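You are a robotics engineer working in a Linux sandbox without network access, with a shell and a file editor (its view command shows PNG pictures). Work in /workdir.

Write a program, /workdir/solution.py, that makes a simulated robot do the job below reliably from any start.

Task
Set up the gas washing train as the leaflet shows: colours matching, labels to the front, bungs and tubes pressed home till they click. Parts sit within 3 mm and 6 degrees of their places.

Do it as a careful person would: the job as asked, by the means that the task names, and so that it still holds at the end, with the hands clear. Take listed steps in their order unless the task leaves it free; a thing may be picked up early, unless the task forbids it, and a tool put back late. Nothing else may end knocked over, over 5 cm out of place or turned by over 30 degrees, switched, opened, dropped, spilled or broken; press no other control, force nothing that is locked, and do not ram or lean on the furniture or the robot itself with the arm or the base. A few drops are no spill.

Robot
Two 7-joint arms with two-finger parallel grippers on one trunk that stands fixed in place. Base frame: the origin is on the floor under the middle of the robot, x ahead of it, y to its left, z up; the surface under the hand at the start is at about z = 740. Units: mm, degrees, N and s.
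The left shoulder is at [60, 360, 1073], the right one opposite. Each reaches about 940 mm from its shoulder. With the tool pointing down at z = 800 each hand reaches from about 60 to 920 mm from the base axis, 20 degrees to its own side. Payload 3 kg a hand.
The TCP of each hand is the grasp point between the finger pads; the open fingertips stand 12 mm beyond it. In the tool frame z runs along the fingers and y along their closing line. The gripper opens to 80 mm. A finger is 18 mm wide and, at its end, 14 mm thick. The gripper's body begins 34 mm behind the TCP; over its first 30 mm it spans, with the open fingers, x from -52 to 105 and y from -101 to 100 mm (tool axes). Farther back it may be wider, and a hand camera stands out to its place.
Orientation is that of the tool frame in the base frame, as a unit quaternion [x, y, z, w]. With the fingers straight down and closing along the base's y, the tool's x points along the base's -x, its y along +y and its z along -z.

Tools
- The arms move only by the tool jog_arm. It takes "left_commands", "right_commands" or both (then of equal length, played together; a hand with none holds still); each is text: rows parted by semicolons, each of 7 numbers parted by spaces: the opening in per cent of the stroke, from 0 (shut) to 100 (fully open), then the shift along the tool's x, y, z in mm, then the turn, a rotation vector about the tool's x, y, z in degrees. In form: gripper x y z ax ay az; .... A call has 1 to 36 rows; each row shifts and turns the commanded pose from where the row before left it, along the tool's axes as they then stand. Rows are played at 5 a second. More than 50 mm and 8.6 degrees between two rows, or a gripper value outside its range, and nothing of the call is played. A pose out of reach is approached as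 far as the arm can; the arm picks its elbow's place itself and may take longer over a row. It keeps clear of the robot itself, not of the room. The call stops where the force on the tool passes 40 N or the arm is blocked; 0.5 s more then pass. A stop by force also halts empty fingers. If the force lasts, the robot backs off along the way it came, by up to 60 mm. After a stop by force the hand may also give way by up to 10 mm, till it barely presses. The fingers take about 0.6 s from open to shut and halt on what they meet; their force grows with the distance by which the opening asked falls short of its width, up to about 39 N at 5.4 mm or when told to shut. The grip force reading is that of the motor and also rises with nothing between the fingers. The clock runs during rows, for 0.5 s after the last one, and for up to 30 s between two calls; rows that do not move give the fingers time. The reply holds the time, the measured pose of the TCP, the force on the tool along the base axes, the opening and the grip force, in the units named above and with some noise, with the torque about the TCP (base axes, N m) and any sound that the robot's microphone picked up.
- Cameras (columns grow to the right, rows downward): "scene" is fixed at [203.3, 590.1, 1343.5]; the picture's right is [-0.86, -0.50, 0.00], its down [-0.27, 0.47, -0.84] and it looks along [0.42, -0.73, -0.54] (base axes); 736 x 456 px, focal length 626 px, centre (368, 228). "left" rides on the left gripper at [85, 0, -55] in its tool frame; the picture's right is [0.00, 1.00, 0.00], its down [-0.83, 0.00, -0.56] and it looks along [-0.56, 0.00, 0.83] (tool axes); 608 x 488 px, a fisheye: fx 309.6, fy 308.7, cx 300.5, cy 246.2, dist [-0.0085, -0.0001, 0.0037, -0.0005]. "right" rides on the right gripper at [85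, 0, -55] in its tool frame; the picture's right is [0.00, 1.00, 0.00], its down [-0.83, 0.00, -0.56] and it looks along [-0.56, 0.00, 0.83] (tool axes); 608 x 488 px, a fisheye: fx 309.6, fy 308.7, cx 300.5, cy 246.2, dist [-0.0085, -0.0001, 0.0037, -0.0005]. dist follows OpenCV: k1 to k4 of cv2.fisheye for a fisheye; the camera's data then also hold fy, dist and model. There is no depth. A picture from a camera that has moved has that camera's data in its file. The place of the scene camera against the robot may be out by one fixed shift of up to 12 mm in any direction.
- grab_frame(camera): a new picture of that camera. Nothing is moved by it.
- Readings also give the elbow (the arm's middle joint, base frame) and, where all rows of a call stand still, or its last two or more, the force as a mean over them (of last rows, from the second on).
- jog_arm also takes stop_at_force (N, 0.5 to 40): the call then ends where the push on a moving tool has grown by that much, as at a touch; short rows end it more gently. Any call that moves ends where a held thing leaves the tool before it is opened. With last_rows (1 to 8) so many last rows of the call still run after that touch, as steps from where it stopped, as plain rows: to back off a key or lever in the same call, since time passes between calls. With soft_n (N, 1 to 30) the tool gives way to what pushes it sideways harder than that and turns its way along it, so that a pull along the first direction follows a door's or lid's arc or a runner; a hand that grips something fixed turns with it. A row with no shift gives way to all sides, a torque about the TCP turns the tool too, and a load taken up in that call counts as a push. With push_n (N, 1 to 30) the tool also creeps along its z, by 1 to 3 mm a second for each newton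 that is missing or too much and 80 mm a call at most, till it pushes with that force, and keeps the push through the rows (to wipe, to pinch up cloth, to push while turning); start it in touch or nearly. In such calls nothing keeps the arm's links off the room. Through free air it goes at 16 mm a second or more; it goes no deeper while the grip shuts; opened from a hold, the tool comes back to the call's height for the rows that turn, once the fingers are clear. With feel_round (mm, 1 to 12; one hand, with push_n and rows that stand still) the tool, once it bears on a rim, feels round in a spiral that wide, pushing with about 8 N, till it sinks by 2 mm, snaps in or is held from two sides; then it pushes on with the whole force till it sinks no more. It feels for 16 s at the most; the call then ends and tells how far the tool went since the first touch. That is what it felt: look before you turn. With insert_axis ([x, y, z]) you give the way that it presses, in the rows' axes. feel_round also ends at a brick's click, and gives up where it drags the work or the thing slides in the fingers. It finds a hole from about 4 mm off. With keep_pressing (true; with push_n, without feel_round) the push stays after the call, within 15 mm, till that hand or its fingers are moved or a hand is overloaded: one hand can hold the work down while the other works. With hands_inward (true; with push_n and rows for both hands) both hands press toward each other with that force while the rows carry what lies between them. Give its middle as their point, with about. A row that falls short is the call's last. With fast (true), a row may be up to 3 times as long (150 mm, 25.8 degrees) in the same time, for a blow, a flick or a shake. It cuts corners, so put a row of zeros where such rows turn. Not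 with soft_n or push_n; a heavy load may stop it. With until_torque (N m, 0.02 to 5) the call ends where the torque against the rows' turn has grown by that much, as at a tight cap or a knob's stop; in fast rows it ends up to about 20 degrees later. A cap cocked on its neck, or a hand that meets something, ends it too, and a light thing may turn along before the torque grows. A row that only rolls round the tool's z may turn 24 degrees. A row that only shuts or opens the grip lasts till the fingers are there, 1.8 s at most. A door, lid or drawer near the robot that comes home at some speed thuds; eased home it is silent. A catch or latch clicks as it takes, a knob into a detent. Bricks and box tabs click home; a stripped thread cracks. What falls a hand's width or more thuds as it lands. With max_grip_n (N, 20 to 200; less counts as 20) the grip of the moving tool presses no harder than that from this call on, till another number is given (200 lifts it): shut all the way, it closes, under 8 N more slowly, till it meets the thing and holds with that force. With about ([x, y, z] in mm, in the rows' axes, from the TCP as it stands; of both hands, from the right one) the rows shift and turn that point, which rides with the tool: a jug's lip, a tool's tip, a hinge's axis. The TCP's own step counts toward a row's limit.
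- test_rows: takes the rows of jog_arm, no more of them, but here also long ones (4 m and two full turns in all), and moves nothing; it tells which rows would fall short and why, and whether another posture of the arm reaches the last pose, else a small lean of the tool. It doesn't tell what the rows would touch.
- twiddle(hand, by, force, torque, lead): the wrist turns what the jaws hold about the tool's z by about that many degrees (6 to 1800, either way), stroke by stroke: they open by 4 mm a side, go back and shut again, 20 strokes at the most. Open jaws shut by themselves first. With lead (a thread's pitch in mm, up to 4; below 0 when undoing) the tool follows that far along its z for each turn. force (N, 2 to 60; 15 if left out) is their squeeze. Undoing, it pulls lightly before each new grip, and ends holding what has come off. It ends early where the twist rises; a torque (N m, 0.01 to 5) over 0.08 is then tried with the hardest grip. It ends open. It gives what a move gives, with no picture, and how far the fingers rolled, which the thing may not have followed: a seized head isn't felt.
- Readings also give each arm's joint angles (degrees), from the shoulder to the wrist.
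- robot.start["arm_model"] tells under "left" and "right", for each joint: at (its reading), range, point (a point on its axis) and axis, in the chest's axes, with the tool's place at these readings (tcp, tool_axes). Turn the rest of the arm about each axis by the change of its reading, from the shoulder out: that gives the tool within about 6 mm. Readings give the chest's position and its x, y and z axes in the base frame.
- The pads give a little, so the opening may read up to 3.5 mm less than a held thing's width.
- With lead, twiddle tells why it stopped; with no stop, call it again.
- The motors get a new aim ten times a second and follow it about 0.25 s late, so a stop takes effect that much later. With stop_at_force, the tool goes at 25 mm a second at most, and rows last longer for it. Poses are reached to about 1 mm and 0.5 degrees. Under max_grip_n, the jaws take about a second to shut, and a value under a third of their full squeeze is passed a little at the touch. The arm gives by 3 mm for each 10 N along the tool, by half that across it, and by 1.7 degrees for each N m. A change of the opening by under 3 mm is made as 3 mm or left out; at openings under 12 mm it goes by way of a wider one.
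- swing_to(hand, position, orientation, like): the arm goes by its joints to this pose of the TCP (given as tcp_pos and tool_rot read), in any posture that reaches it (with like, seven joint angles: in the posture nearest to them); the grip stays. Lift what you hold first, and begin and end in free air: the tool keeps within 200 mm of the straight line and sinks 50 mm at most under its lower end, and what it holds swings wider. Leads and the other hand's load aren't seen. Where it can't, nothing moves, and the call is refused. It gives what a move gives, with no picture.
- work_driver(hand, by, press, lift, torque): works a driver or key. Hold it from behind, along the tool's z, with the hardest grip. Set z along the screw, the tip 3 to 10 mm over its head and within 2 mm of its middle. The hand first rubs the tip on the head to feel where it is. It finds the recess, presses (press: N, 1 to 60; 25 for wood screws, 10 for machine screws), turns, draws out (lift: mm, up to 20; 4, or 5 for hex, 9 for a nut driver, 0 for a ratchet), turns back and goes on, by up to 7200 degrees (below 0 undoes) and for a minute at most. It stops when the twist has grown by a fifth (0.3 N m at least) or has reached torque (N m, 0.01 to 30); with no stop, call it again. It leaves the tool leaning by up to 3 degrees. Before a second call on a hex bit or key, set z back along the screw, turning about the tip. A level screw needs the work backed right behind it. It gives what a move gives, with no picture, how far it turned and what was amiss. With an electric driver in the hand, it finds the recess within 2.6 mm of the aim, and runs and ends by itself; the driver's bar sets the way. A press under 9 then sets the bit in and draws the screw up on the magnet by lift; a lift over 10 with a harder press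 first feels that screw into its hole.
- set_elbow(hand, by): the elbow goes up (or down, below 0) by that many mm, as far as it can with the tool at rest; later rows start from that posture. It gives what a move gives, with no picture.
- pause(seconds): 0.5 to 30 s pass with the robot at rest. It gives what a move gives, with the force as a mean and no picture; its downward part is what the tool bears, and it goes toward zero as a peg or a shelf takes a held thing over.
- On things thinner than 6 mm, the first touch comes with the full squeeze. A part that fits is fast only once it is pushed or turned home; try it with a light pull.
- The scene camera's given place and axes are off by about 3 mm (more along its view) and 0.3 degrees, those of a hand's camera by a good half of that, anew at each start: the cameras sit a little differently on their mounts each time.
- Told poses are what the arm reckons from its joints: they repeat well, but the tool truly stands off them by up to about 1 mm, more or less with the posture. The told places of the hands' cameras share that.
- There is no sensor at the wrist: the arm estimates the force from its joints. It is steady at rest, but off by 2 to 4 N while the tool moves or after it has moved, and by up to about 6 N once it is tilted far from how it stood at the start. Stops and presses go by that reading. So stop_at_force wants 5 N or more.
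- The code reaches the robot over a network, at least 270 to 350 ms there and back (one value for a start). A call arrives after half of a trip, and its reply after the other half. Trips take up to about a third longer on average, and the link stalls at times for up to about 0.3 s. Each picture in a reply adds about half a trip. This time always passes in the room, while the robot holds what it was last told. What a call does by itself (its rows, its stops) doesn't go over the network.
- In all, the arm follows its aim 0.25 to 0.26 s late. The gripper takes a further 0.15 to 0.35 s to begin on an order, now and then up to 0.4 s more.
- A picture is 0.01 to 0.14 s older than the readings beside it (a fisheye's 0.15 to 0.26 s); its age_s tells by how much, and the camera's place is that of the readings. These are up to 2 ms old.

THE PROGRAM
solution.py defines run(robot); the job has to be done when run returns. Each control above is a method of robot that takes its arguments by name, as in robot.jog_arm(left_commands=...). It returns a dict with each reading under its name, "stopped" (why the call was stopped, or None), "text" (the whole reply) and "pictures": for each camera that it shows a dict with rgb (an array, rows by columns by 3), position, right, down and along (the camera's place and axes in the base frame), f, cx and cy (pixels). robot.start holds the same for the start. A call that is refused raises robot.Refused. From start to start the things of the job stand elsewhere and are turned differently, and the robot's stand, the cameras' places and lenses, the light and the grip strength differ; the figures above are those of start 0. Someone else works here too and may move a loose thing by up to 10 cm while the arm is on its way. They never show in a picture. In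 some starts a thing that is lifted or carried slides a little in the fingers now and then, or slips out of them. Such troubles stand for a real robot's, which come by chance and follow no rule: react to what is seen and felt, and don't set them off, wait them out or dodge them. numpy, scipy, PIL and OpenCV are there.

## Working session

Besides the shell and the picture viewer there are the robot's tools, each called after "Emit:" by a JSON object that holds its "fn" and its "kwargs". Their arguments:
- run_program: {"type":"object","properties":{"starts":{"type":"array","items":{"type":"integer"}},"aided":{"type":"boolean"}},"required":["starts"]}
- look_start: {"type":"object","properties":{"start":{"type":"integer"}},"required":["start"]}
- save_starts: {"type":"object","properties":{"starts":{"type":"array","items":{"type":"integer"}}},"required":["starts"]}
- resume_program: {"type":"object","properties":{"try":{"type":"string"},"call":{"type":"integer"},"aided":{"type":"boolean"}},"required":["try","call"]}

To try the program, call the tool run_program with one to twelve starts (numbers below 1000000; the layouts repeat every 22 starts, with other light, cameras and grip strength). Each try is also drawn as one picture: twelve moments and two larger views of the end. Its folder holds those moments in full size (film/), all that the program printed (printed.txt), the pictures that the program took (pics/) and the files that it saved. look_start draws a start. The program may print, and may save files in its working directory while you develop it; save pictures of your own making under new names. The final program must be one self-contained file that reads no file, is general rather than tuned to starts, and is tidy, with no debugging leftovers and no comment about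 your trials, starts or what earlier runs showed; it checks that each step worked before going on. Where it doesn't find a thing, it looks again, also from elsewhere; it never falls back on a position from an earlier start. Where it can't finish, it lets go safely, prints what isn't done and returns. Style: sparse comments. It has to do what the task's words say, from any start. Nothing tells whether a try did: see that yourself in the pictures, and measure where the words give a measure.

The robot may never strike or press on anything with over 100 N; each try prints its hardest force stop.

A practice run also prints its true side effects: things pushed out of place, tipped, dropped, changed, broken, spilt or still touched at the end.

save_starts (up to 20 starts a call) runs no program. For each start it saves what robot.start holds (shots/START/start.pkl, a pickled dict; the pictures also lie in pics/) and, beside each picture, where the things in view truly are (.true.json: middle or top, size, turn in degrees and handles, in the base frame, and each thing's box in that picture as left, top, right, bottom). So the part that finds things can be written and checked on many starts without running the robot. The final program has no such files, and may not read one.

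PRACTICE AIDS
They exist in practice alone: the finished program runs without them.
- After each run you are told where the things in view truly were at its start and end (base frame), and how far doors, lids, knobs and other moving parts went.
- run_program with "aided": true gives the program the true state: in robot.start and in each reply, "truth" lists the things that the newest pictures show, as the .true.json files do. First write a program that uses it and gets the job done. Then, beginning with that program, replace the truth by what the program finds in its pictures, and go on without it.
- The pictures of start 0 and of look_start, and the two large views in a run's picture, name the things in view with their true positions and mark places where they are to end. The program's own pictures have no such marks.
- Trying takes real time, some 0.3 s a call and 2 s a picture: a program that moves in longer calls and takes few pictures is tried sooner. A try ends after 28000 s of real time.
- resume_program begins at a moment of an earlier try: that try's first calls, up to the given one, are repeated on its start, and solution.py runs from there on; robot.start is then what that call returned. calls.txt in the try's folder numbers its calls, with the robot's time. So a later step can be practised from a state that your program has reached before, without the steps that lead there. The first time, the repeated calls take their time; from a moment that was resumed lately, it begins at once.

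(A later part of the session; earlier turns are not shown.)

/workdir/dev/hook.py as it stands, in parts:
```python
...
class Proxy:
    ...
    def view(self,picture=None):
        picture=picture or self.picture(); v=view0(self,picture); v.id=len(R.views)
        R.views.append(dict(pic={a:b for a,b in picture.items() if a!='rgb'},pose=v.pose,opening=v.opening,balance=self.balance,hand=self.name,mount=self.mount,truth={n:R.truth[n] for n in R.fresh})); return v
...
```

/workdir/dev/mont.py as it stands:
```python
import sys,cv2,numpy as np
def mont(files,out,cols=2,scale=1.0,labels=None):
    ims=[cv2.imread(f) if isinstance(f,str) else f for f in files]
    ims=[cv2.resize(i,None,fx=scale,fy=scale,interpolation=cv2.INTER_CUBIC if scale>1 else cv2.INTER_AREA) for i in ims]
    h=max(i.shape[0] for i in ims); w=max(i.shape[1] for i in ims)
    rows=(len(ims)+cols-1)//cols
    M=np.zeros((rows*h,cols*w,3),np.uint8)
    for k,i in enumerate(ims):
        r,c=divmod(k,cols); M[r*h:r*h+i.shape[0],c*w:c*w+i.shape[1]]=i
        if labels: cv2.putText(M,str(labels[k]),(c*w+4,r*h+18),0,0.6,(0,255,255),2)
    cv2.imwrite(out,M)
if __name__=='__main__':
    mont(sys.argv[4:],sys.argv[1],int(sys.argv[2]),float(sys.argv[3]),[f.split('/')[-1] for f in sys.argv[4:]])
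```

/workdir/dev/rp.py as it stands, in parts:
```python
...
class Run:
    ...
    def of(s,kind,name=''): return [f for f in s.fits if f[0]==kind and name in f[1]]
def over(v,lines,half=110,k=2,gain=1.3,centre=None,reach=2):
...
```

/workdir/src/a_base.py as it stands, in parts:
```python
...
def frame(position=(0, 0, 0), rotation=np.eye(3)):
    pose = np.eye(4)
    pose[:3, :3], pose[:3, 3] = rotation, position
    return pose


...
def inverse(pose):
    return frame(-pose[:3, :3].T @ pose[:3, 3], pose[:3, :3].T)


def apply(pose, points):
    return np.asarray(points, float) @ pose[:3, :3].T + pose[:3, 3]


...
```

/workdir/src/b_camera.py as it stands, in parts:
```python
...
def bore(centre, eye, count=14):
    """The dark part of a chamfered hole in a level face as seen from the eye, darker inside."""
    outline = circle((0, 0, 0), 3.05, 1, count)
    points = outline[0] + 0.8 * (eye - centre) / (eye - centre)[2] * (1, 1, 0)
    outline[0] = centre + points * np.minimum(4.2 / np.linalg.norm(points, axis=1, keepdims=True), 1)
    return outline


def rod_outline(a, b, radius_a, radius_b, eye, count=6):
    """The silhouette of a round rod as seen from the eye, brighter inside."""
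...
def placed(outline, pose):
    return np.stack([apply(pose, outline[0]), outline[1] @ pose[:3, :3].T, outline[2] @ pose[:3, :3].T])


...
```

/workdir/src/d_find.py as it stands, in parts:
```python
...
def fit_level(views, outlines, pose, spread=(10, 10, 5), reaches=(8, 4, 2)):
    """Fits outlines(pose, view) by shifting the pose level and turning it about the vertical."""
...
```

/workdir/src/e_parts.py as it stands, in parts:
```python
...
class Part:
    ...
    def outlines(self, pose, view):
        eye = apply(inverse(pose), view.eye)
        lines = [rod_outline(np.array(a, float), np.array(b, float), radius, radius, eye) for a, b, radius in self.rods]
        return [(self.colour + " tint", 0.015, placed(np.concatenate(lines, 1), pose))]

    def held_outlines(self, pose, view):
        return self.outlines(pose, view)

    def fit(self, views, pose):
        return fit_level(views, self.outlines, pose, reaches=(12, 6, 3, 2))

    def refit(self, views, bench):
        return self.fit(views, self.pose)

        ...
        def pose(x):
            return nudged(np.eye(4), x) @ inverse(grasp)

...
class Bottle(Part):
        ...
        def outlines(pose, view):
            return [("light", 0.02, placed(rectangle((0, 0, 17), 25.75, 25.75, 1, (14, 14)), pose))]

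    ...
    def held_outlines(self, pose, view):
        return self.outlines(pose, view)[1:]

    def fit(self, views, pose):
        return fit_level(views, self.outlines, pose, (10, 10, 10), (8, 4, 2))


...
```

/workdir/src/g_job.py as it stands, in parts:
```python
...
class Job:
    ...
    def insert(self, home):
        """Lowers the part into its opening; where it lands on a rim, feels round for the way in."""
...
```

```bash
cd /workdir && cat src/f_plan.py
```

```text
# ---------------------------------------------------------------- planning

BACK_OFF, HOVER = 25.0, 50.0
Move = collections.namedtuple("Move", "cost part arm grasp width slack goal fitting")


def cloud(xs, ys, zs, margin):
    """Points of the hand, each with the room that it wants round it."""
    return np.array([(*point, margin) for point in itertools.product(xs, ys, zs)], float)


def hand_points(opening):
    """The hand in its tool frame, as groups of points; the first two groups are the fingers."""
    fingers = [np.vstack([cloud((-9, -3, 3, 9), opening / 2 + np.array(ys), (z,), 1.5)
                          for z, ys in ((12, (2, 8, 14)), (6, (0, 14)), (0, (0, 14)), (-6, (0, 15)), (-13, (8, 19)),
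                                        (-20, (12, 24)), (-27, (12, 27)), (-33, (6, 27)))]) * (1, side, 1, 1)
               for side in (1, -1)]
    body = [np.vstack([cloud((-24, -12, 0, 12, 24), ys, (-34,), 6), cloud((-31, 31), ys, (-45, -62, -82, -105), 6)])
            for ys in np.linspace(-96, 96, 18).reshape(3, 6)]
    ends = [cloud((-22, -8, 8, 22), (y,), (-37, -50, -70, -90, -105), 6) for y in (-101, 101)]
    camera = [cloud((74, 85, 97, 108), (-13, 0, 13), (-48, -66, -84), 6), cloud((45, 60), (-8, 8), (-75, -95), 6),
              cloud((-52, -42), (-16, 0, 16), (-44, -62, -80), 6)]
    wrist = [np.array([(*(48 * heading(a) - z * Z), 10) for a in range(0, 360, 30) for z in (120, 150, 185, 220)]),
             cloud((-30, 0, 30), (70, 90), (-112, -150), 8)]
    return fingers + body + ends + camera + wrist


def part_points(part, pose):
    groups = []
    for frame_, half, corner in part.solids_at(pose):
        rim = [(0, 0, 0)] if half[0] < 10 else [np.clip(40 * heading(a), -half, half) if corner < half[0]
                                                else half[0] * heading(a) for a in range(0, 360, 45)]
        points = [np.add(p, z * Z) for p in rim for z in np.linspace(-half[2], half[2], 2 + int(half[2] / 5))]
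        groups.append(np.c_[apply(frame_, points), np.full(len(points), 1.5 + half[0] * (half[0] < 10))])
    return groups


def clearance(solids, poses, groups, most=30.0):
    """For each tool pose, how much room the points have to spare from the solids and the bench."""
    poses = np.asarray(poses)
    spare = np.full(len(poses), most)
    for group in groups:
        points = group[:, :3] @ poses[:, :3, :3].transpose(0, 2, 1) + poses[:, None, :3, 3]
        spare = np.minimum(spare, (points[..., 2] - TABLE - group[:, 3]).min(1))
        middles = points.mean(1)
        radius = np.linalg.norm(points[0] - middles[0], axis=1).max() + group[0, 3]
        for shape in solids:
            near = np.flatnonzero((distance(shape, middles) - radius < spare) & (spare > -8))
            if len(near):
                spare[near] = np.minimum(spare[near], (distance(shape, points[near]) - group[:, 3]).min(1))
    return spare


def backed(poses, length=BACK_OFF):
    return np.asarray(poses) @ frame((0, 0, -length))


def above(poses):
    """Where the open hand waits before it takes hold, and where it goes after letting go."""
    return raised(backed(poses), HOVER)


def parked(arm):
    return frame((440, arm.side * 350, 1100), tool_rotation(0))


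class Planner:
    def __init__(self, arms, bench, parts):
        self.arms, self.bench, self.parts = arms, bench, parts
        self.fixed = bench.solids()

    @contextlib.contextmanager
    def supposing(self, poses):
        """Plans as if some parts had these other poses."""
        before = {part: part.pose for part in poses}
        for part, pose in poses.items():
            part.pose = pose
        yield
        for part, pose in before.items():
            part.pose = pose

    def solids(self, arm, *without):
        """All that the arm has to keep clear of."""
        shapes = list(self.fixed)
        for part in self.parts:
            if part.pose is not None and part not in without:
                shapes += part.solids_at(part.pose)
        for other in self.arms:
            if arm not in (other, None):
                shapes.append(solid(parked(other)[:3, 3] + 200 * Z, (110, 110, 215)))
        return shapes

    @staticmethod
    def link_room(arm, q, solids):
        """The room to spare round the elbow, the forearm and the wrist."""
        joints = arm.kinematics.forward(q)[1]
        links = np.stack([joints[:, 3], (joints[:, 3] + joints[:, 4]) / 2, joints[:, 4]], 1)
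        return (np.min([distance(shape, links) for shape in solids] + [links[..., 2] - TABLE], 0) - (150, 130, 95)).min(1)

    def arm_cost(self, arm, poses, solids):
        """How awkward the poses are for the arm; inf where it can't reach them or its links would hit something."""
        if not len(poses):
            return np.zeros(0)
        q, cost = arm.kinematics.solve(poses)
        spare = self.link_room(arm, q, solids)
        return np.where(spare > 0, cost + ramp(spare, 30, 0), np.inf)

    def station_cost(self, arm, part, part_poses, grasps, widths, slack, lift):
        """The cost of taking or leaving the part at these poses with these grasps; inf where it can't be done."""
        solids, tools = self.solids(arm, part), (part_poses @ grasps).reshape(-1, 4, 4)
        spare, widths = np.full(len(tools), -1.0), np.resize(widths, len(tools))
        for width in set(widths):
            rows, hand = np.flatnonzero(widths == width), hand_points(width + slack)
            spare[rows] = 30
            for poses in (tools, backed(tools, BACK_OFF / 2), backed(tools), raised(backed(tools), HOVER / 2),
                          above(tools), raised(tools, lift / 3), raised(tools, lift * 2 / 3), raised(tools, lift)):
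                rows = rows[spare[rows] > 0]
                if len(rows):
                    spare[rows] = np.minimum(spare[rows], clearance(solids, poses[rows], hand))
        cost = np.where(spare > 0, 4 * ramp(spare, 10, 0) ** 2, np.inf)
        for poses, weight in ((tools, 2.0), (above(tools), 0.5), (raised(tools, lift), 0.5)):
            rows = np.flatnonzero(np.isfinite(cost))
            cost[rows] += weight * self.arm_cost(arm, poses[rows], solids)
        return cost

    def moves(self, part, goals, fitting, goal_costs=0.0):
        """Ways to take the part to one of the goals, best first."""
        grasps, widths, costs = (np.array(column) for column in zip(*part.grasps(fitting)))
        lift, found = part.catches[0] + 15 if fitting else 25, []
        for arm in self.arms:
            wide, narrow = (self.station_cost(arm, part, part.pose, grasps, widths, slack, part.lift) for slack in (16, 8))
            slacks, taking = np.where(wide <= narrow + 1, 16, 8), costs + np.minimum(wide, narrow + 1)
            rows = np.argsort(taking)[:min(np.isfinite(taking).sum(), 400 // len(goals), 40)]
            k, g = (a.ravel() for a in np.meshgrid(rows, np.arange(len(goals))))
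            if len(k):
                total = taking[k] + np.resize(goal_costs, len(goals))[g]
                total += self.station_cost(arm, part, goals[g], grasps[k], widths[k], 8, lift)
                found += [Move(total[n], part, arm, grasps[k[n]], widths[k[n]], slacks[k[n]], goals[g[n]], fitting)
                          for n in np.flatnonzero(np.isfinite(total))]
        return sorted(found, key=lambda move: move.cost)

    def still_free(self, move):
        """Whether the move's grasp can be taken where its part is now known to be."""
        part = move.part
        return np.isfinite(self.station_cost(move.arm, part, part.pose, move.grasp, move.width, move.slack - 2, part.lift)[0])

    def homes(self, part):
        home = part.home(self.bench.tray)
        return np.array([home @ upright(0, 0, 0, yaw) for yaw in (range(0, 360, 15) if part.round else (0,))])

    def fitting(self, part):
        """The best move that takes the part straight home, or None."""
        return next(iter(self.moves(part, self.homes(part), True)), None)

    def at_its_turn(self, part):
        return self.supposing({p: p.home(self.bench.tray) for p in self.parts[:self.parts.index(part)] if not p.done})

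    def free_places(self, part):
        """Poses on the open bench from which the part can be fitted, and what that will cost."""
        solids = self.solids(None, part) + [s for p in self.parts for s in p.solids_at(self.bench.tray @ p.place)]
        spots = floor_grid(np.arange(430, 800, 20.0), np.arange(-330, 380, 20.0), TABLE + 10).reshape(-1, 3)
        room = np.minimum(np.min([distance(shape, spots) for shape in solids], 0), 125)
        room -= 0.12 * np.linalg.norm((np.abs(spots[:, :2]) - (580, 200)) * (1, 0.5), axis=1)
        chosen = []
        for _ in range(6):
            chosen.append(spots[room.argmax()])
            room[np.linalg.norm(spots - chosen[-1], axis=1) < 70] = -99
        poses = np.array([part.resting(x, y, yaw) for x, y, _ in chosen for yaw in range(0, 360, 30)])
        poses = poses[clearance(solids, raised(poses, 15), part_points(part, np.eye(4))) > 10]
        grasp, width, _ = min(part.grasps(True), key=lambda g: g[2])
        costs = np.full(len(poses), np.inf)
        for arm in self.arms:
            with self.at_its_turn(part):
                fitting = self.station_cost(arm, part, self.homes(part), grasp, width, 8, part.catches[0] + 15).min()
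                costs = np.minimum(costs, fitting + self.station_cost(arm, part, poses, grasp, width, 40, part.lift))
        best = np.argsort(costs)[:min(np.isfinite(costs).sum(), 20)]
        return poses[best], costs[best]

    def aside(self, part, may_clear=True):
        """A move that puts the part, or else what hems it in, down in the open; None if there is none."""
        places, costs = self.free_places(part) if part.resting(0, 0, 0) is not None else ([], [])
        if not len(places):
            return None
        moves = self.moves(part, places, False, costs)
        if moves or not may_clear:
            return next(iter(moves), None)
        for other in self.neighbours(part, part.pose, 130):
            with self.supposing({other: None}):
                helps = self.moves(part, places, False, costs)
            move = self.aside(other, False) if helps else None
            if move:
                return move
        return None

    def neighbours(self, part, pose, reach):
        """The loose parts within reach of the part at this pose, nearest first."""
        points = np.vstack(part_points(part, pose))[:, :3]
        gaps = {p: min(distance(shape, points).min() for shape in p.solids_at(p.pose))
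                for p in self.parts if p is not part and not p.done and p.pose is not None}
        return sorted((p for p in gaps if gaps[p] < reach), key=gaps.get)

    def next_move(self, part):
        """The move that takes the part home, or one that makes way for that."""
        home = part.home(self.bench.tray)
        for other in self.neighbours(part, home, 10):
            return self.aside(other)
        move = self.fitting(part)
        if move and (move.cost < 7 or part.shifts):
            return move
        with self.supposing({p: None for p in self.neighbours(part, home, 60)}):
            hindered = move is None and self.fitting(part)
        if hindered:
            return self.aside(self.neighbours(part, home, 60)[0])
        return self.aside(part) or move

    def hemmed_in(self, part):
        """Whether the parts that come before it will leave no good way to fit the part from where it is."""
        with self.at_its_turn(part):
            move = self.fitting(part)
        return move is None or move.cost > 9

    def route(self, arm, target, groups):
        """A clear path that the arm can follow to the target, as low as may be; None if there is none."""
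        solids, start = self.solids(arm), arm.aim
        wanted = min(14, clearance(solids, [start, target], groups).min() - 1)
        low = min(start[2, 3], target[2, 3])
        inland = (min(start[0, 3], target[0, 3], 620), (start[1, 3] + target[1, 3]) / 2)
        ways = itertools.product((0, 20, 45, 75, 110, 150, 200, 260), (0, 1))
        for extra, detour in sorted(ways, key=lambda way: way[0] + 120 * way[1]):
            first, last = (raised(pose, max(low + extra - pose[2, 3], 0)) for pose in (start, target))
            ends = [frame((*inland, low + extra), pose[:3, :3]) if detour else pose for pose in (first, last)]
            for laps in (0, -1, 1):
                legs = [(start, first, 0), (first, ends[0], 0), (*ends, laps), (ends[1], last, 0), (last, target, 0)]
                legs = [leg for leg in legs if leg[2] or sum(gap(*leg[:2])) > 0.01] or legs[-1:]
                path = [pose for a, b, n in legs for pose in between(a, b, 30, n)]
                if clearance(solids, [pose for a, b, n in legs for pose in between(a, b, 12, n)], groups).min() >= wanted:
                    q = arm.kinematics.follow(arm.joints, path)
                    if q is not None and self.link_room(arm, q[1:], solids).min() > -10:
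                        return path
        return None
```

```bash
cd /workdir && cat src/g_job.py dev/hook.py dev/x1.py dev/rp.py dev/t12.py
```

```text
# ---------------------------------------------------------------- the job

SURVEY = ((480, 330, 0), (480, 90, 0), (660, 70, 0), (660, 330, 0), (790, 290, -80), (780, 110, -130), (600, 330, -125))


class Trouble(Exception):
    pass


class Job:
    def __init__(self, robot):
        readings = dict(robot.start)
        self.arms = [Arm(robot, name, readings) for name in HANDS]
        self.parts = parts_list()
        self.bench = self.planner = None
        self.held = None

    # ---- moving and looking

    def outline(self, arm):
        """The points of the hand and of what it holds."""
        load = part_points(self.held.part, inverse(self.held.grasp)) if self.held and self.held.arm is arm else []
        return hand_points(max(arm.width, arm.opening)) + load

    def sweep(self, arm, path):
        solids = self.planner.solids(arm) if self.planner else [solid((600, -740, 1000), (900, 200, 900))]
        return arm.sweep(path, lambda q: Planner.link_room(arm, q, solids))

    def travel(self, arm, target):
        path = self.planner.route(arm, target, self.outline(arm))
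        if path is None:
            raise Trouble("no clear way")
        stopped = self.sweep(arm, path)
        self.check_hold()
        if stopped or gap(arm.pose, target)[0] > 6:
            raise Trouble("the arm was stopped on its way")

    def park(self, arms):
        for arm in arms:
            if gap(arm.pose, parked(arm))[0] > 10:
                self.travel(arm, parked(arm))

    def look(self, arm, pose):
        """Pictures from both sides of a tool pose, or from higher up where there is no room."""
        across = unit(pose[:3, 1] * (1, 1, 0))
        across *= 1 if across @ (arm.aim - pose)[:3, 3] > 0 else -1
        solids, views = self.planner.solids(arm), []
        for side in (1, -1):
            poses = np.array([shifted(pose, side * reach * across + rise * Z)
                              for reach, rise in ((38, 0), (38, 25), (20, 0), (38, 55), (20, 55), (0, 0))])
            free = (clearance(solids, poses, self.outline(arm)) > 5) & np.isfinite(self.planner.arm_cost(arm, poses, solids))
            self.travel(arm, poses[free.argmax()] if free.any() else pose)
            views.append(arm.view())
        return views

    def survey(self):
        """Takes pictures of the whole bench from high above it with both hands."""
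        views = []
        for arm in self.arms:
            pictures = []
            for x, y, yaw in SURVEY:
                self.sweep(arm, between(arm.aim, frame((x, arm.side * y, 990), tool_rotation(arm.side * yaw)), 45))
                pictures.append(arm.picture())
            self.sweep(arm, between(arm.aim, parked(arm), 45))
            if self.bench is None:
                arm.mount, arm.balance = calibrate_mount(pictures[:3], arm.width), white_balance(pictures[:2])
            views += [arm.view(picture) for picture in pictures]
        return views

    def begin(self):
        for arm in self.arms:
            arm.opening = 80.0
            arm.move(parked(arm), 45)
        views = self.survey()
        self.bench = Bench(views)
        for part in self.parts:
            part.pose = part.find(views, self.bench)
        self.bench.note_clutter(views, self.parts)
        self.planner = Planner(self.arms, self.bench, self.parts)

    def search(self):
        """Looks for all loose parts anew."""
        self.park(self.arms)
        for arm in self.arms:
            arm.grip(80)
        views = self.survey()
        for part in self.parts:
            if not part.done:
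                part.pose = part.find(views, self.bench)

    # ---- taking hold

    def locate(self, part, views, shift):
        pose, share = part.refit(views, self.bench)
        if min(share, 1.5 * part.shown(views[-1], pose)) < 0.35 or gap(pose, part.pose)[0] > shift:
            raise Trouble(f"the {part.name} isn't where it was")
        part.pose = pose

    def take(self, move):
        arm, part, grasp = move.arm, move.part, move.grasp
        self.park(other for other in self.arms if other is not arm)
        arm.opening = 80.0
        views = self.look(arm, shifted(above(part.pose @ grasp), -part.pose[:3, :3] @ grasp[:3, 3] * (1, 1, 0)))
        self.locate(part, views, 30)
        if not self.planner.still_free(move):
            return False
        arm.grip(move.width + move.slack)
        self.travel(arm, above(part.pose @ grasp))
        arm.move(backed(part.pose @ grasp), 12)
        views.append(arm.view())
        self.locate(part, views, 5)
        if arm.move(part.pose @ grasp, 4, stop_at_force=9):
            raise Trouble(f"the hand met something at the {part.name}")
        grasp = inverse(part.pose) @ arm.pose
        arm.grip(0)
        if not -8 < arm.width - move.width < 5:
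            raise Trouble(f"the fingers missed the {part.name}")
        self.held, part.pose = move._replace(grasp=grasp, width=arm.width), None
        if arm.move(raised(arm.aim, part.lift), 5, stop_at_force=14):
            self.check_hold()
            raise Trouble(f"the {part.name} doesn't come free")
        return True

    def check_hold(self):
        if self.held and self.held.arm.width < self.held.width / 2:
            name, self.held = self.held.part.name, None
            raise Trouble(f"the {name} slipped out")

    def check_grasp(self, views):
        """Measures how the part sits in the fingers."""
        held = self.held
        grasp, share = held.part.fit_held([view.moved(held.arm.mount) for view in views], held.grasp)
        if share > 0.3:
            self.held = held._replace(grasp=grasp)
        return self.held.grasp

    def let_go(self, pose):
        arm, part = self.held.arm, self.held.part
        opening, self.held, part.pose = self.held.width + 11, None, pose
        arm.grip(opening)
        arm.play(between(arm.aim, backed(arm.aim), 6) + between(backed(arm.aim), above(arm.aim), 20))

    # ---- putting down and fitting

    def lower(self, arm, home, bottom, catches):
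        """Goes down to a height over the tool pose home, slowly where a touch is due. Returns the height reached."""
        top = height = arm.pose[2, 3] - home[2, 3]
        path = []
        while height > bottom:
            height -= 1.2 if any(-3 < height - catch < 6 for catch in catches) else 4
            path.append(raised(arm.aim, height - top))
        stopped = arm.play(path, stop_at_force=7)
        self.check_hold()
        return arm.pose[2, 3] - home[2, 3], bool(stopped)

    def put_down(self):
        arm, part, goal = self.held.arm, self.held.part, self.held.goal
        self.travel(arm, raised(goal @ self.held.grasp, 25))
        self.lower(arm, goal @ self.held.grasp, -8, (0,))
        part.shifts += 1
        self.let_go(goal)

    def line_up(self):
        """Brings the held part just over its opening. Returns its pose at home."""
        arm, part, goal = self.held.arm, self.held.part, self.held.goal
        views = self.look(arm, raised(goal @ self.held.grasp, part.catches[0] + 18))
        to_part = inverse(self.check_grasp(views) @ arm.mount)
        home = part.home(self.bench.tray, [view.without(part.solids_at(view.pose @ to_part)) for view in views])
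        if part.round:
            home[:3, :3] = goal[:3, :3]
        height = part.catches[0] + 6
        self.travel(arm, raised(home @ self.held.grasp, height + 8))
        tool = raised(home @ self.check_grasp([arm.view()]), height)
        arm.move(tool, 6)
        arm.settle(tool, apply(inverse(self.held.grasp), part.tip))
        return home

    def insert(self, home):
        """Lowers the part into its opening; where it lands on a rim, feels round for the way in."""
        arm, part = self.held.arm, self.held.part
        tool = home @ self.held.grasp
        for _ in range(4):
            height, _ = self.lower(arm, tool, -1.5, part.catches + (0,))
            if height < 3:
                return
            arm.rest(5, push_n=10, feel_round=4, insert_axis=(-arm.aim[2, :3]).tolist())
            self.check_hold()
            if arm.pose[2, 3] - tool[2, 3] < 3:
                return
        raise Trouble(f"the {part.name} doesn't go in")

    def press(self, unloaded):
        """Presses the part home till it clicks."""
        arm, part, depth = self.held.arm, self.held.part, 0.0
        while arm.heard.count("snap") < part.clicks and arm.force[2] - unloaded[2] < 31 and depth < 20:
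            depth += 1.4
            if arm.move(raised(arm.aim, -1.4), 0.7):
                depth = 0
                break
        if depth > 1:
            arm.move(raised(arm.aim, depth - 1), 3)
        return arm.heard.count("snap") >= part.clicks

    def fit(self):
        arm, part = self.held.arm, self.held.part
        home = self.line_up()
        arm.heard, unloaded = "", arm.force
        self.insert(home)
        clicked = self.press(unloaded)
        self.let_go(home)
        part.done = True
        if not clicked:
            print(f"The {part.name} didn't click.")

    # ---- the whole job

    def carry_out(self, move):
        try:
            if self.take(move):
                self.fit() if move.fitting else self.put_down()
        except Trouble as trouble:
            print(f"{trouble}: looking again.")
            self.recover(move.arm)

    def recover(self, arm):
        if self.held:
            raise Trouble("held")
        arm.grip(arm.width + 10)
        arm.move(above(arm.aim), 8, stop_at_force=14)
        self.search()

    def work(self):
        self.begin()
        for part in self.parts[3:]:
            for _ in range(4):
                move = not part.shifts and self.planner.hemmed_in(part) and self.planner.aside(part)
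                if not move:
                    break
                self.carry_out(move)
        for part in self.parts:
            for _ in range(6):
                move = not part.done and part.pose is not None and self.planner.next_move(part)
                if not move:
                    break
                self.carry_out(move)
            if not part.done:
                print(f"The {part.name} isn't in place.")
        self.park(self.arms)


def run(robot):
    Job(robot).work()


import pickle, json, traceback, time as _time
NAMES={'red bottle':'generator bottle','blue bottle':'wash bottle','yellow bottle':'trap bottle'}
def _f(x):
    if isinstance(x,np.ndarray) and x.shape==(4,4): return f'[{x[0,3]:.1f} {x[1,3]:.1f} {x[2,3]:.1f} y{bearing(x[:,0] if lean(x)<45 or lean(x)>135 else x[:,2]):.1f} l{lean(x):.1f}]'
    if isinstance(x,np.ndarray): return str(np.round(x,1).tolist())
    if isinstance(x,float): return f'{x:.2f}'
    return str(x)
class Proxy:
    def __init__(s, robot):
        s.r=robot; s.Refused=robot.Refused; s.k=0; s.start=robot.start; s.n=0; s.truth={}; s.log=open('log.txt','w'); s.views=[]; s.fits=[]; s.fresh=[]; s.moved=[]
        for t in s.start.get('truth',[]): s.truth[t['name']]=t
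    def __getattr__(s,name):
        f=getattr(s.r,name)
        def g(**k):
            try: r=f(**k)
            except s.Refused as e: s.say('REFUSED',name,e); raise
            s.n+=1
            s.fresh=[t['name'] for t in r.get('truth',[])]
            for t in r.get('truth',[]): s.truth[t['name']]=t
            h='left' if 'left_commands' in k or k.get('hand')=='left' else 'right'
            if name=='grab_frame': s.log.write(f"{s.n} pic {k['camera']}\n"); r['pictures'][k['camera']]['n']=s.n; r['pictures'][k['camera']]['k']=s.k; s.k+=1
            else:
                o=' '.join(f'{a[:4]}={b}' for a,b in k.items() if not a.endswith('commands') and a not in ('hand','position','orientation','like','insert_axis'))
                s.log.write(f"{s.n} t{r.get('clock')} {name[:3]} {h[0]} {o} p{r.get(h+'_tcp_pos')} w{r.get(h+'_width')} F{r.get(h+'_contact_force')} q{[round(x) for x in r.get(h+'_joint angles',[])]} {(r.get('stopped') or '')[:110]} {r.get('heard') or ''}\n")
            if 'feel_round' in k: s.say('feel',[l for l in r['text'].split('\n') if 'feel' in l or 'felt' in l or 'touch' in l][:2])
            s.log.flush()
            return r
        return g
    def say(s,*a):
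        s.log.write(f'#{s.n} '+' '.join(map(_f,a))+'\n'); s.log.flush()
    def tr(s,n):
        n=NAMES.get(n,n); t=s.truth.get(n); return f"T{'' if n in s.fresh else '(old)'}{[int(c) for c in t['centre']]} y{t['yaw']:.0f} l{t['tilt']}" if t else ''
    def close(s):
        pickle.dump((s.views,s.fits),open('rec.pkl','wb'))
def instrument(R):
    def wrap_(cls,name,after):
        f=cls.__dict__[name]
        def g(self,*a,**k):
            r=f(self,*a,**k); after(self,r,*a); return r
        setattr(cls,name,g)
    view0=Arm.view
    def view(self,picture=None):
        picture=picture or self.picture(); v=view0(self,picture); v.id=len(R.views)
        R.views.append(dict(pic={a:b for a,b in picture.items() if a!='rgb'},pose=v.pose,opening=v.opening,balance=self.balance,hand=self.name,mount=self.mount,truth={n:R.truth[n] for n in R.fresh})); return v
    Arm.view=view
    def refit(p,r,views,bench):
        R.fits.append(('refit',p.name,[v.id for v in views],p.pose,r)); R.say('refit',p.name,len(views),r[0],r[1],float(p.shown(views[-1],r[0])),R.tr(p.name))
    for c in (Part,Funnel): wrap_(c,'refit',refit)
    def held(p,r,views,grasp):
        R.fits.append(('held',p.name,[v.id for v in views],grasp,r)); d=inverse(r[0])@grasp
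        R.say('held',p.name,len(views),np.r_[d[:3,3],rotvec(d[:3,:3])],'tip',apply(inverse(r[0]),p.tip)-apply(inverse(grasp),p.tip),r[1])
    wrap_(Part,'fit_held',held)
    def home(p,r,tray,views=()):
        if len(views): R.fits.append(('home',p.name,[v.id for v in views],tray,r,[(s.name,s.pose) for s,x in p.seats])); R.say('home',p.name,r,'vs tray',(r-tray@p.place)[:2,3])
    for c in (Part,Bottle): wrap_(c,'home',home)
    wrap_(Job,'lower',lambda j,r,*a: R.say('lower',float(r[0]),r[1]))
    wrap_(Job,'press',lambda j,r,*a: R.say('press',r,j.held.arm.heard.split()))
    co=Job.carry_out
    def carry_out(j,m):
        R.say('=== MOVE',m.part.name,m.arm.name,'fit' if m.fitting else 'aside',float(m.cost),'tool',m.part.pose@m.grasp,'to',m.goal@m.grasp,f'cpu{_time.process_time():.0f}')
        pickle.dump((j.bench.__dict__,[(p.pose,p.done,p.shifts) for p in j.parts],[(a.mount,a.balance,a.told_mount) for a in j.arms]),open(f'state{R.n}.pkl','wb')) if 0 else None
        return co(j,m)
    Job.carry_out=carry_out
    T0=Trouble.__init__
    def ti(self,*a): R.say('!!! TROUBLE',*a); T0(self,*a)
    Trouble.__init__=ti
_run=run
def run(robot):
    R=Proxy(robot); instrument(R)
    try: _run(R)
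    except Exception: R.say(traceback.format_exc()); print(traceback.format_exc()[-400:])
    finally: R.close()
Link.play=(0.3,0.5,0.3,4,0.1,0.3); Funnel.play=(0.3,0.5,0.3,0.3,0.1,0.3); DryingTube.play=(0.3,0.5,0.3,0.3,0.1,0.3)
def _rec(self,arm):
    if self.held:
        p=self.held.part; arm.move(raised(arm.aim,100),10); self.travel(arm,frame((450,-200,900),arm.aim[:3,:3])); self.held=None; arm.grip(80); p.done=True; return
    _rec0(self,arm)
_rec0=Job.recover; Job.recover=_rec
import sys,pickle,glob; sys.path.insert(0,'/workdir/dev')
from sv import *
class Run:
    def __init__(s,name):
        s.dir=glob.glob(f'/workdir/runs/{name}*')[0]; s.V,s.fits=pickle.load(open(s.dir+'/rec.pkl','rb')); s.pics=sorted((f for f in glob.glob(s.dir+'/pics/*.png') if '/000_' not in f),key=lambda f:int(f.split('/')[-1].split('_')[0])); s.parts={p.name:p for p in parts_list()}
    def view(s,i,tool=False):
        d=s.V[i]; pic=dict(d['pic']); pic['rgb']=cv2.imread(s.pics[pic['k']])[:,:,::-1]
        v=View(pic,d['pose'],d['opening'],d['balance'],d['hand'],d['mount']); v.n=pic['n']; v.mount=d['mount']; v.truth=d['truth']
        return v.moved(d['mount']) if tool else v
    def of(s,kind,name=''): return [f for f in s.fits if f[0]==kind and name in f[1]]
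def over(v,lines,half=110,k=2,gain=1.3,centre=None,reach=2):
    pts=np.concatenate([l[2][0] for l in lines]); px=v.project(pts)
    c=(px.min(0)+px.max(0))/2 if centre is None else np.array(centre)
    im=cv2.warpAffine(bgr(v.rgb*(0.6+0.4*v.free[...,None]),gain),np.array([[k,0,half*k-k*c[0]],[0,k,half*k-k*c[1]]],float),(int(2*half*k),)*2,flags=cv2.INTER_CUBIC)
    for name,floor,o in lines:
        at,nrm,good,seen=find_edges(v,name,o,reach,floor); p0=v.project(o[0]); ok=good&(np.abs(((p0-at)*nrm).sum(1))<0.9)
        for p,g,sn in zip(p0,ok,seen): cv2.circle(im,tuple(((p-c+half)*k*16).astype(int)),16,(0,255,0) if g else (255,0,255) if sn else (90,90,90),-1,cv2.LINE_AA,4)
    return im
import sys,time,pickle; sys.path.insert(0,'dev')
from sv import *
class FakeArm:
    def __init__(s,st,name):
        s.name=name; s.side=1 if name=='left' else -1
        s.kinematics=Kinematics(st['arm_model'][name],frame(st['chest position'],np.array(st['chest axes']).T))
        s.pose=s.aim=frame((370,s.side*340,1050),tool_rotation(0))
def world(l):
    st=pickle.load(open(f'shots/{l}/start.pkl','rb'))
    d,poses=pickle.load(open(f'dev/cache/w{l}.pkl','rb')); b=Bench.__new__(Bench); b.__dict__=d
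    parts=parts_list()
    for p,q in zip(parts,poses): p.pose=q
    arms=[FakeArm(st,h) for h in HANDS]
    return Planner(arms,b,parts)
def desc(T):
    y,t=yaw_and_tilt(T[:3,:3]); return f'{y:.0f}/{np.linalg.norm(t):.0f}'
def short(p): return (p.colour[0]+type(p).__name__[:2]) if not p.round else type(p).__name__[:3]
def do(m):
    s=f' {m.arm.name[0].upper()}{m.cost:.1f}' if m.fitting else f' <{short(m.part)} {m.arm.name[0].upper()}{m.cost:.0f} {desc(m.part.pose@m.grasp)}>{m.goal[0,3]:.0f},{m.goal[1,3]:.0f}>'
    if m.fitting and (m.cost>6 or isinstance(m.part,Funnel)): s+=f'[{desc(m.part.pose@m.grasp)}>{desc(m.goal@m.grasp)}]'
    m.part.pose=m.goal; m.part.done=m.fitting; m.part.shifts+=1
    return s
if __name__=='__main__':
  for l in map(int,sys.argv[1:]):
    P=world(l); line=f'{l:2d}'; t0=time.time()
    for p in P.parts[3:]:
        for k in range(3):
            m=P.aside(p) if not p.shifts and P.hemmed_in(p) else None
            if not m: break
            line+=do(m)
    line+=' |'
    for p in P.parts:
        for k in range(4):
            m=P.next_move(p)
            if m is None: break
            line+=do(m)
            if p.done: break
        if not p.done: line+=f' **{p.name}**'; p.pose=p.home(P.bench.tray); p.done=True
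    print(line,f't{time.time()-t0:.0f}',flush=True)
```

```bash
cd /workdir && python3 - <<'E'
import re
p='src/e_parts.py'; s=open(p).read()
old=s[s.index('    def held_outlines(self, pose, view):\n        eye = apply(inverse(pose), view.eye)\n        holes'):s.index('    def fit(self, views, pose):\n        pose, _ = fit_level(views, lambda p, view: self.outlines(p, view, ())')]
new='''    def held_outlines(self, pose, view):
        """The rubber is squashed along the fingers' closing line."""
        eye, squashed = apply(inverse(pose), view.eye), frame(pose[:3, 3], np.diag([0.98, 0.92, 1]) @ pose[:3, :3])
        holes = np.concatenate([bore(x * X, eye) for x in (0, 11)], 1)
        return [(self.colour + " fill", 0.03, placed(rod_outline(-26 * Z, 0 * Z, 16.7, 19.6, eye, 10), squashed)),
                ("light", 0.03, placed(holes, squashed))]

'''
s=s.replace(old,new); open(p,'w').write(s)
E
./build dev/hook.py dev/x1.py; ls runs | tail -5; du -sh runs shots; df -h . | tail -1
```

```text
1604 solution.py
013_start21
014_start14
014_start21
015_start21
016_start21
856M	runs
87M	shots
/dev/vda        252G  2.4G   79G   3% /
```

Emit:
{"fn": "run_program", "kwargs": {"starts": [21], "aided": true}}

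```text
start 21: the program ran to its end; ended at 656 s after 240 calls; force stops 0; side effects: none; picture: runs/017_start21/film.png
truly, at the start (base frame, mm): generator bottle middle [561.0, 53.0, 782.0], turned 127.0 degrees; wash bottle middle [723.0, 353.0, 782.0], turned 10.0 degrees; trap bottle middle [577.0, 379.0, 782.0], turned 169.0 degrees; red bung middle [708.0, 280.0, 753.0], turned -79.0 degrees; blue bung middle [787.0, -226.0, 753.0], turned 25.0 degrees; yellow bung middle [620.0, -138.0, 753.0], turned 173.0 degrees; blue link tube middle [794.0, 142.0, 805.0], turned -90.0 degrees; yellow link tube middle [794.0, -27.0, 805.0], turned -90.0 degrees; thistle funnel middle [777.0, -315.0, 749.0], turned -61.0 degrees; drying tube middle [794.0, 222.0, 848.0], turned -90.0 degrees; tubing rack middle [794.0, 77.0, 783.0], turned -90.0 degrees; sodium ball middle [649.0, 500.0, 763.0], turned -90.0 degrees
truly, at the end (base frame, mm): generator bottle middle [635.0, 150.0, 788.0], turned -91.0 degrees; wash bottle middle [635.0, 60.0, 788.0], turned -90.0 degrees; trap bottle middle [635.0, -30.0, 788.0], turned -89.0 degrees; red bung middle [538.0, -197.0, 758.0], turned -93.0 degrees; blue bung middle [447.0, -198.0, 753.0], turned -89.0 degrees; yellow bung middle [448.0, -201.0, 779.0], turned -87.0 degrees; blue link tube middle [794.0, 142.0, 805.0], turned -90.0 degrees; yellow link tube middle [794.0, -27.0, 805.0], turned -90.0 degrees; thistle funnel middle [508.0, -329.0, 749.0], turned 108.0 degrees; drying tube middle [794.0, 222.0, 848.0], turned -90.0 degrees; sodium ball middle [649.0, 500.0, 763.0], turned -90.0 degrees; chloride ball middle [649.0, 560.0, 772.0], turned -90.0 degrees
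the red bung doesn't go in: looking again.
the blue bung doesn't go in: looking again.
the yellow bung doesn't go in: looking again.
5, in home
    points = [seat.opening(views, x) for seat, x in self.seats]
              ~~~~~~~~~~~~^^^^^^^^^^
  File "solution.py", line 878, in opening
    return apply(self.pose, x * X)
  File "solution.py", line 58, in apply
    return np.asarray(points, float) @ pose[:3, :3].T + pose[:3, 3]
                                       ~~~~^^^^^^^^
TypeError: 'NoneType' object is not subscriptable
```

```bash
cd /workdir && awk '/MOVE red bung/,/MOVE blue bung/' runs/017_start21/log.txt | cut -c1-230
```

```text
#149 === MOVE red bung left fit 1.47 tool [706.5 280.1 768.0 y-169.7 l180.0] to [635.7 149.7 846.0 y-179.8 l180.0] cpu37
150 t312.8 jog r  p[439.3, -349.1, 1099.8] w60.7 F[1.6, 0.1, -0.4] q[10, -31, -7, 145, -4, 67, 5]  
151 t316.5 jog l  p[700.3, 318.0, 843.0] w80.0 F[0.3, 1.1, 0.6] q[-3, 34, 8, 106, -6, 40, 18]  
152 pic left
153 t318.6 jog l  p[713.4, 243.4, 842.9] w80.0 F[0.3, -1.0, -0.3] q[3, 37, 8, 100, -7, 43, 25]  
154 pic left
#154 refit red bung 2 [706.7 280.3 766.0 y-79.0 l0.0] 0.86 0.98 T[708, 280, 753] y-79 l0
155 t321.3 jog l  p[713.6, 242.8, 843.0] w55.0 F[0.3, -1.1, 0.1] q[3, 37, 8, 101, -7, 43, 25]  
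156 t322.6 jog l  p[706.7, 279.2, 842.5] w55.0 F[0.2, -0.6, -0.8] q[0, 35, 7, 104, -6, 41, 22]  
157 t324.5 jog l  p[706.6, 280.4, 792.6] w55.0 F[-1.0, 0.7, -0.2] q[1, 41, 6, 103, -7, 37, 22]  
158 pic left
#158 refit red bung 3 [706.7 280.1 766.0 y-80.1 l0.0] 0.86 1.00 T[708, 280, 753] y-79 l0
159 t327.4 jog l stop=9 p[706.7, 280.5, 768.9] w55.0 F[-0.5, 0.6, -0.9] q[1, 44, 6, 102, -8, 35, 22]  
160 t329.3 jog l  p[706.8, 280.3, 769.4] w34.2 F[-0.9, 0.7, 2.2] q[1, 44, 6, 102, -8, 35, 22]  
161 t331.4 jog l stop=14 p[706.5, 280.5, 798.7] w34.2 F[0.8, 0.0, -2.1] q[1, 40, 7, 103, -7, 37, 21]  
162 t333.9 jog l  p[635.3, 188.4, 877.1] w34.2 F[0.6, 0.0, -1.1] q[6, 24, 11, 117, -8, 39, 23]  
163 pic left
164 t336.0 jog l  p[636.4, 112.2, 875.9] w34.2 F[-0.2, 0.5, -1.1] q[12, 28, 12, 110, -9, 42, 30]  
165 pic left
#165 held red bung 2 [-0.5, 0.3, 0.5, 0.2, -0.9, -1.0] tip [-0.5, 0.3, 0.5] 1.00
#165 home red bung [634.3 150.8 844.0 y-89.8 l0.0] vs tray [0.1, 0.9]
166 t338.2 jog l  p[633.3, 150.7, 874.1] w35.8 F[0.1, 0.2, -1.3] q[7, 27, 14, 113, -9, 42, 26]  
167 pic left
#167 held red bung 1 [4.3, 0.0, -3.2, 0.2, 1.7, 0.8] tip [4.4, -0.0, -3.2] 0.80
168 t340.3 jog l  p[638.2, 150.7, 862.1] w37.1 F[0.4, 0.7, -1.8] q[8, 28, 12, 113, -10, 39, 28]  
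169 t342.6 jog l stop=7 p[639.1, 150.9, 859.1] w37.1 F[0.5, 0.5, -0.6] q[8, 29, 12, 113, -11, 39, 28] stopped in row 7 (left hand): the force on the tool changed by as much as was asked; the commanded pose now li 
#169 lower 14.81 True
170 t352.2 jog l push=10 feel=4 p[634.7, 151.4, 853.6] w37.1 F[-0.2, -0.4, 0.1] q[9, 28, 12, 115, -11, 35, 28] stopped in row 5 (left hand): it sank and bears again, or is held from two sides; the commanded pose is now th 
#170 feel ['the left tool went since the first touch: [-5.0, 0.8, -5.4]']
171 t353.7 jog l stop=7 p[634.9, 151.1, 853.6] w37.1 F[-0.4, -0.2, 0.0] q[9, 28, 12, 115, -11, 36, 28] stopped in row 3 (left hand): the force on the tool changed by as much as was asked; the commanded pose now li 
#171 lower 9.31 True
172 t371.1 jog l push=10 feel=4 p[633.9, 150.3, 852.4] w37.1 F[0.1, -0.1, 5.1] q[9, 28, 11, 116, -11, 35, 28]  
#172 feel ['the left tool went since the first touch: [-1.1, -0.8, -1.1]']
173 t372.5 jog l stop=7 p[633.3, 150.8, 852.7] w37.1 F[0.6, 0.9, -0.3] q[9, 28, 11, 116, -11, 35, 28] stopped in row 3 (left hand): the force on the tool changed by as much as was asked; the commanded pose now li 
#173 lower 8.41 True
174 t389.8 jog l push=10 feel=4 p[634.4, 149.5, 852.0] w37.1 F[-0.4, 1.5, 6.4] q[10, 28, 10, 115, -11, 35, 30]  
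#174 feel ['the left tool went since the first touch: [1.0, -1.6, -0.4]']
175 t391.1 jog l stop=7 p[634.6, 149.3, 852.2] w37.1 F[-0.4, 0.9, -0.1] q[10, 28, 10, 115, -10, 35, 30] stopped in row 3 (left hand): the force on the tool changed by as much as was asked; the commanded pose now li 
#175 lower 7.91 True
176 t408.6 jog l push=10 feel=4 p[632.6, 147.1, 848.7] w37.0 F[-2.9, 2.3, 7.2] q[11, 29, 10, 115, -10, 35, 31]  
#176 feel ['the left tool went since the first touch: [-1.5, -1.8, -3.3]']
#176 !!! TROUBLE the red bung doesn't go in
177 t411.5 jog l  p[633.7, 146.8, 944.8] w37.0 F[0.7, -0.1, -0.7] q[10, 19, 12, 114, -7, 46, 29]  
178 t415.2 jog l  p[449.9, -199.1, 901.5] w37.0 F[-0.3, -0.2, 0.0] q[41, 35, 17, 96, -15, 50, 68]  
179 t417.1 jog l  p[449.6, -199.1, 901.3] w80.0 F[0.0, -0.2, 0.4] q[41, 35, 17, 96, -15, 50, 68]  thud
#179 === MOVE blue bung right fit 1.47 tool [787.5 -226.7 768.0 y-64.4 l180.0] to [634.4 60.3 846.0 y-179.8 l180.0] cpu40
```

```bash
cd /workdir && awk '/MOVE blue bung/,/MOVE blue link/' runs/017_start21/log.txt | grep -v "pic" | cut -c1-150 | grep -v "push=10\|feel\|stop=7\|lower" ; export OMP_NUM_THREADS=1 OPENBLAS_NUM_THREADS=1; cat > dev/t16.py <<'E'
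import sys; sys.path.insert(0,'/workdir/dev')
from rp import *
R=Run(sys.argv[1]); ims=[]
for f in R.of('held',sys.argv[2]):
    p=R.parts[f[1]]
    for i in f[2]:
        v=R.view(i,True); ims.append(over(v,p.held_outlines(inverse(f[4][0]),v),half=int(sys.argv[3]),k=float(sys.argv[4])))
mont(ims,int(sys.argv[5]))
E
grep -n "def mont" -A8 dev/sv.py; python3 dev/t16.py 017 bung 80 2 3
```

```text
#179 === MOVE blue bung right fit 1.47 tool [787.5 -226.7 768.0 y-64.4 l180.0] to [634.4 60.3 846.0 y-179.8 l180.0] cpu40
180 t422.9 jog l  p[440.9, 350.6, 1100.7] w80.0 F[0.4, -1.2, 0.8] q[9, -31, -7, 144, -4, 67, 4]  
181 t427.0 jog r  p[751.8, -241.9, 842.9] w79.7 F[-0.8, -0.9, 2.0] q[10, 43, 0, 90, 0, 48, -106]  
183 t429.1 jog r  p[821.2, -209.7, 842.7] w79.7 F[0.4, -0.8, 1.1] q[11, 59, 0, 60, 0, 62, -104]  
#184 refit blue bung 2 [787.9 -226.5 766.0 y23.7 l0.0] 0.99 1.00 T[787, -226, 753] y25 l0
185 t431.8 jog r  p[821.0, -210.1, 842.6] w54.7 F[-0.2, -1.7, 0.7] q[11, 59, 0, 60, 0, 61, -104]  
186 t433.1 jog r  p[787.4, -226.8, 842.0] w54.7 F[1.1, -0.5, -1.8] q[10, 50, 0, 77, 0, 53, -103]  
187 t435.0 jog r  p[787.2, -225.9, 792.9] w54.7 F[1.8, -2.0, 0.3] q[11, 55, -1, 75, 1, 50, -104]  
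#188 refit blue bung 3 [787.8 -226.5 766.0 y24.4 l0.0] 0.92 1.00 T[787, -226, 753] y25 l0
189 t437.9 jog r stop=9 p[787.3, -226.2, 768.1] w54.7 F[0.4, -1.5, -0.8] q[11, 58, -1, 74, 1, 48, -104]  
190 t439.8 jog r  p[787.1, -226.2, 767.6] w34.1 F[0.1, -1.1, -1.0] q[11, 58, -1, 74, 1, 48, -104]  
191 t441.9 jog r stop=14 p[787.0, -227.0, 797.2] w34.1 F[0.3, -2.1, -0.5] q[11, 54, -1, 76, 1, 50, -104]  
192 t446.9 jog r  p[634.8, 22.7, 875.9] w34.1 F[0.7, -1.2, -2.5] q[50, 39, -19, 93, 16, 50, 24]  
194 t449.0 jog r  p[634.8, 97.9, 876.2] w34.1 F[-0.9, -1.1, -0.9] q[51, 47, -17, 79, 15, 56, 31]  
#195 held blue bung 2 [0.1, 0.3, -0.7, -0.1, -1.3, 0.4] tip [0.1, 0.3, -0.6] 0.92
#195 home blue bung [635.3 59.4 844.0 y-89.8 l0.0] vs tray [0.8, -0.5]
196 t451.3 jog r  p[635.6, 60.3, 871.3] w35.8 F[0.4, -0.6, 1.5] q[49, 44, -17, 85, 16, 54, 27]  
#197 held blue bung 1 [4.4, -0.0, -3.1, -0.3, 1.9, 0.4] tip [4.5, 0.0, -3.1] 0.76
198 t453.4 jog r  p[640.6, 58.9, 860.1] w37.0 F[0.5, -1.1, -0.4] q[50, 45, -17, 86, 15, 51, 27]  
199 t454.6 jog r  p[640.7, 59.9, 860.0] w37.0 F[0.8, -0.6, -0.6] q[50, 45, -17, 86, 15, 51, 27]  
#207 !!! TROUBLE the blue bung doesn't go in
208 t535.0 jog r  p[637.5, 53.9, 944.7] w37.0 F[-0.7, -1.4, -0.4] q[48, 36, -15, 87, 10, 58, 29]  
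209 t538.1 jog r  p[448.9, -199.1, 896.3] w37.0 F[-0.7, -0.3, -1.0] q[43, -3, -21, 153, -2, 29, 23]  
210 t539.9 jog r  p[449.1, -199.1, 896.7] w79.7 F[-0.1, -1.6, -0.3] q[43, -3, -21, 153, -2, 29, 23]  thud
#210 === MOVE yellow bung right fit 1.68 tool [620.5 -138.5 768.0 y112.4 l180.0] to [635.9 -29.9 846.0 y-149.8 l180.0] cpu43
211 t543.6 jog r  p[585.8, -153.3, 845.0] w79.7 F[0.4, -1.2, -0.1] q[47, 26, -25, 124, 19, 34, 76]  
212 t545.3 swi r  p[585.9, -153.0, 843.8] w79.7 F[-0.4, -0.4, -0.3] q[26, 23, -4, 124, 3, 32, 87]  
214 t547.3 jog r  p[655.7, -124.1, 843.2] w79.7 F[1.6, -1.1, -0.1] q[25, 34, -4, 106, 3, 40, 87]  
#215 refit yellow bung 2 [620.7 -138.3 766.0 y171.2 l0.0] 0.96 1.00 T[620, -138, 753] y173 l0
216 t550.0 jog r  p[655.5, -124.2, 842.8] w54.7 F[2.0, -1.8, -0.3] q[25, 33, -4, 107, 3, 40, 87]  
217 t551.3 jog r  p[620.6, -137.9, 842.7] w54.7 F[0.9, 0.9, -1.4] q[26, 28, -4, 116, 3, 36, 88]  
218 t553.2 jog r  p[620.8, -138.2, 792.9] w54.7 F[0.6, -1.2, -0.2] q[26, 35, -4, 115, 4, 31, 88]  
#219 refit yellow bung 3 [620.6 -138.3 766.0 y171.0 l0.0] 0.92 1.00 T[620, -138, 753] y173 l0
220 t556.1 jog r stop=9 p[620.8, -138.4, 767.2] w54.7 F[1.6, -1.0, 0.4] q[25, 38, -4, 114, 5, 29, 87]  
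221 t558.0 jog r  p[620.7, -138.3, 767.4] w34.3 F[1.6, -1.1, 0.6] q[25, 38, -4, 114, 5, 29, 87]  
222 t560.0 jog r stop=14 p[620.8, -137.8, 797.1] w34.2 F[0.2, -1.2, -0.3] q[26, 34, -4, 115, 4, 31, 88]  
223 t564.4 jog r  p[655.2, -62.8, 874.8] w34.3 F[1.3, -1.1, 0.5] q[15, 34, 13, 100, -10, 47, 3]  
225 t566.5 jog r  p[617.0, 2.2, 875.5] w34.3 F[2.0, -2.0, -2.3] q[21, 34, 14, 100, -11, 47, 9]  
#226 held yellow bung 2 [-1.6, -0.1, 0.7, -1.0, 0.7, -1.5] tip [-1.6, -0.0, 0.7] 0.91
#226 home yellow bung [634.7 -31.1 844.0 y-89.8 l0.0] vs tray [-0.2, -1.0]
227 t568.5 jog r  p[633.4, -31.4, 872.3] w36.1 F[0.2, -2.0, -0.5] q[18, 34, 13, 102, -11, 45, 8]  
#228 held yellow bung 1 [5.1, 0.0, -3.3, -0.1, 0.8, -1.7] tip [5.1, 0.1, -3.2] 0.80
229 t570.7 jog r  p[638.0, -29.1, 860.3] w37.3 F[0.6, -1.0, -1.4] q[19, 35, 12, 102, -11, 43, 10]  
#237 !!! TROUBLE the yellow bung doesn't go in
238 t651.0 jog r  p[645.1, -37.2, 944.4] w37.3 F[0.8, -0.7, -0.9] q[17, 28, 14, 101, -9, 50, 4]  
239 t653.7 jog r  p[451.0, -201.3, 897.4] w37.3 F[0.5, -1.6, 0.0] q[9, -4, 13, 154, 1, 26, -9]  
240 t655.6 jog r  p[451.3, -201.0, 897.5] w80.0 F[0.4, -1.8, 0.4] q[9, -4, 13, 154, 1, 26, -9]  thud
#240 Traceback (most recent call last):
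  File "solution.py", line 1596, in run
    try: _run(R)
         ~~~~^^^
  File "solution.py", line 1524, in run
    Job(robot).work()
    ~~~~~~~~~~~~~~~^^
  File "solution.py", line 1514, in work
    move = not part.done and part.pose is not None and self.planner.next_move(part)
                                                       ~~~~~~~~~~~~~~~~~~~~~~^^^^^^
  File "solution.py", line 1234, in next_move
    home = part.home(self.bench.tray)
  File "solution.py", line 1565, in g
    r=f(self,*a,**k); after(self,r,*a); return r
  File "solution.py", line 775, in home
    points = [seat.opening(views, x) for seat, x in self.seats]
              ~~~~~~~~~~~~^^^^^^^^^^
  File "solution.py", line 878, in opening
    return apply(self.pose, x * X)
  File "solution.py", line 58, in apply
    return np.asarray(points, float) @ pose[:3, :3].T + pose[:3, 3]
                                       ~~~~^^^^^^^^
TypeError: 'NoneType' object is not subscriptable
Traceback (most recent call last):
  File "/workdir/dev/t16.py", line 8, in <module>
    mont(ims,int(sys.argv[5]))
    ~~~~^^^^^^^^^^^^^^^^^^^^^^
  File "/workdir/dev/mont.py", line 11, in mont
    cv2.imwrite(out,M)
    ~~~~~~~~~~~^^^^^^^
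cv2.error: OpenCV(4.12.0) :-1: error: (-5:Bad argument) in function 'imwrite'
> Overload resolution failed:
>  - Expected 'filename' to be a str or path-like object
>  - Expected 'filename' to be a str or path-like object
```

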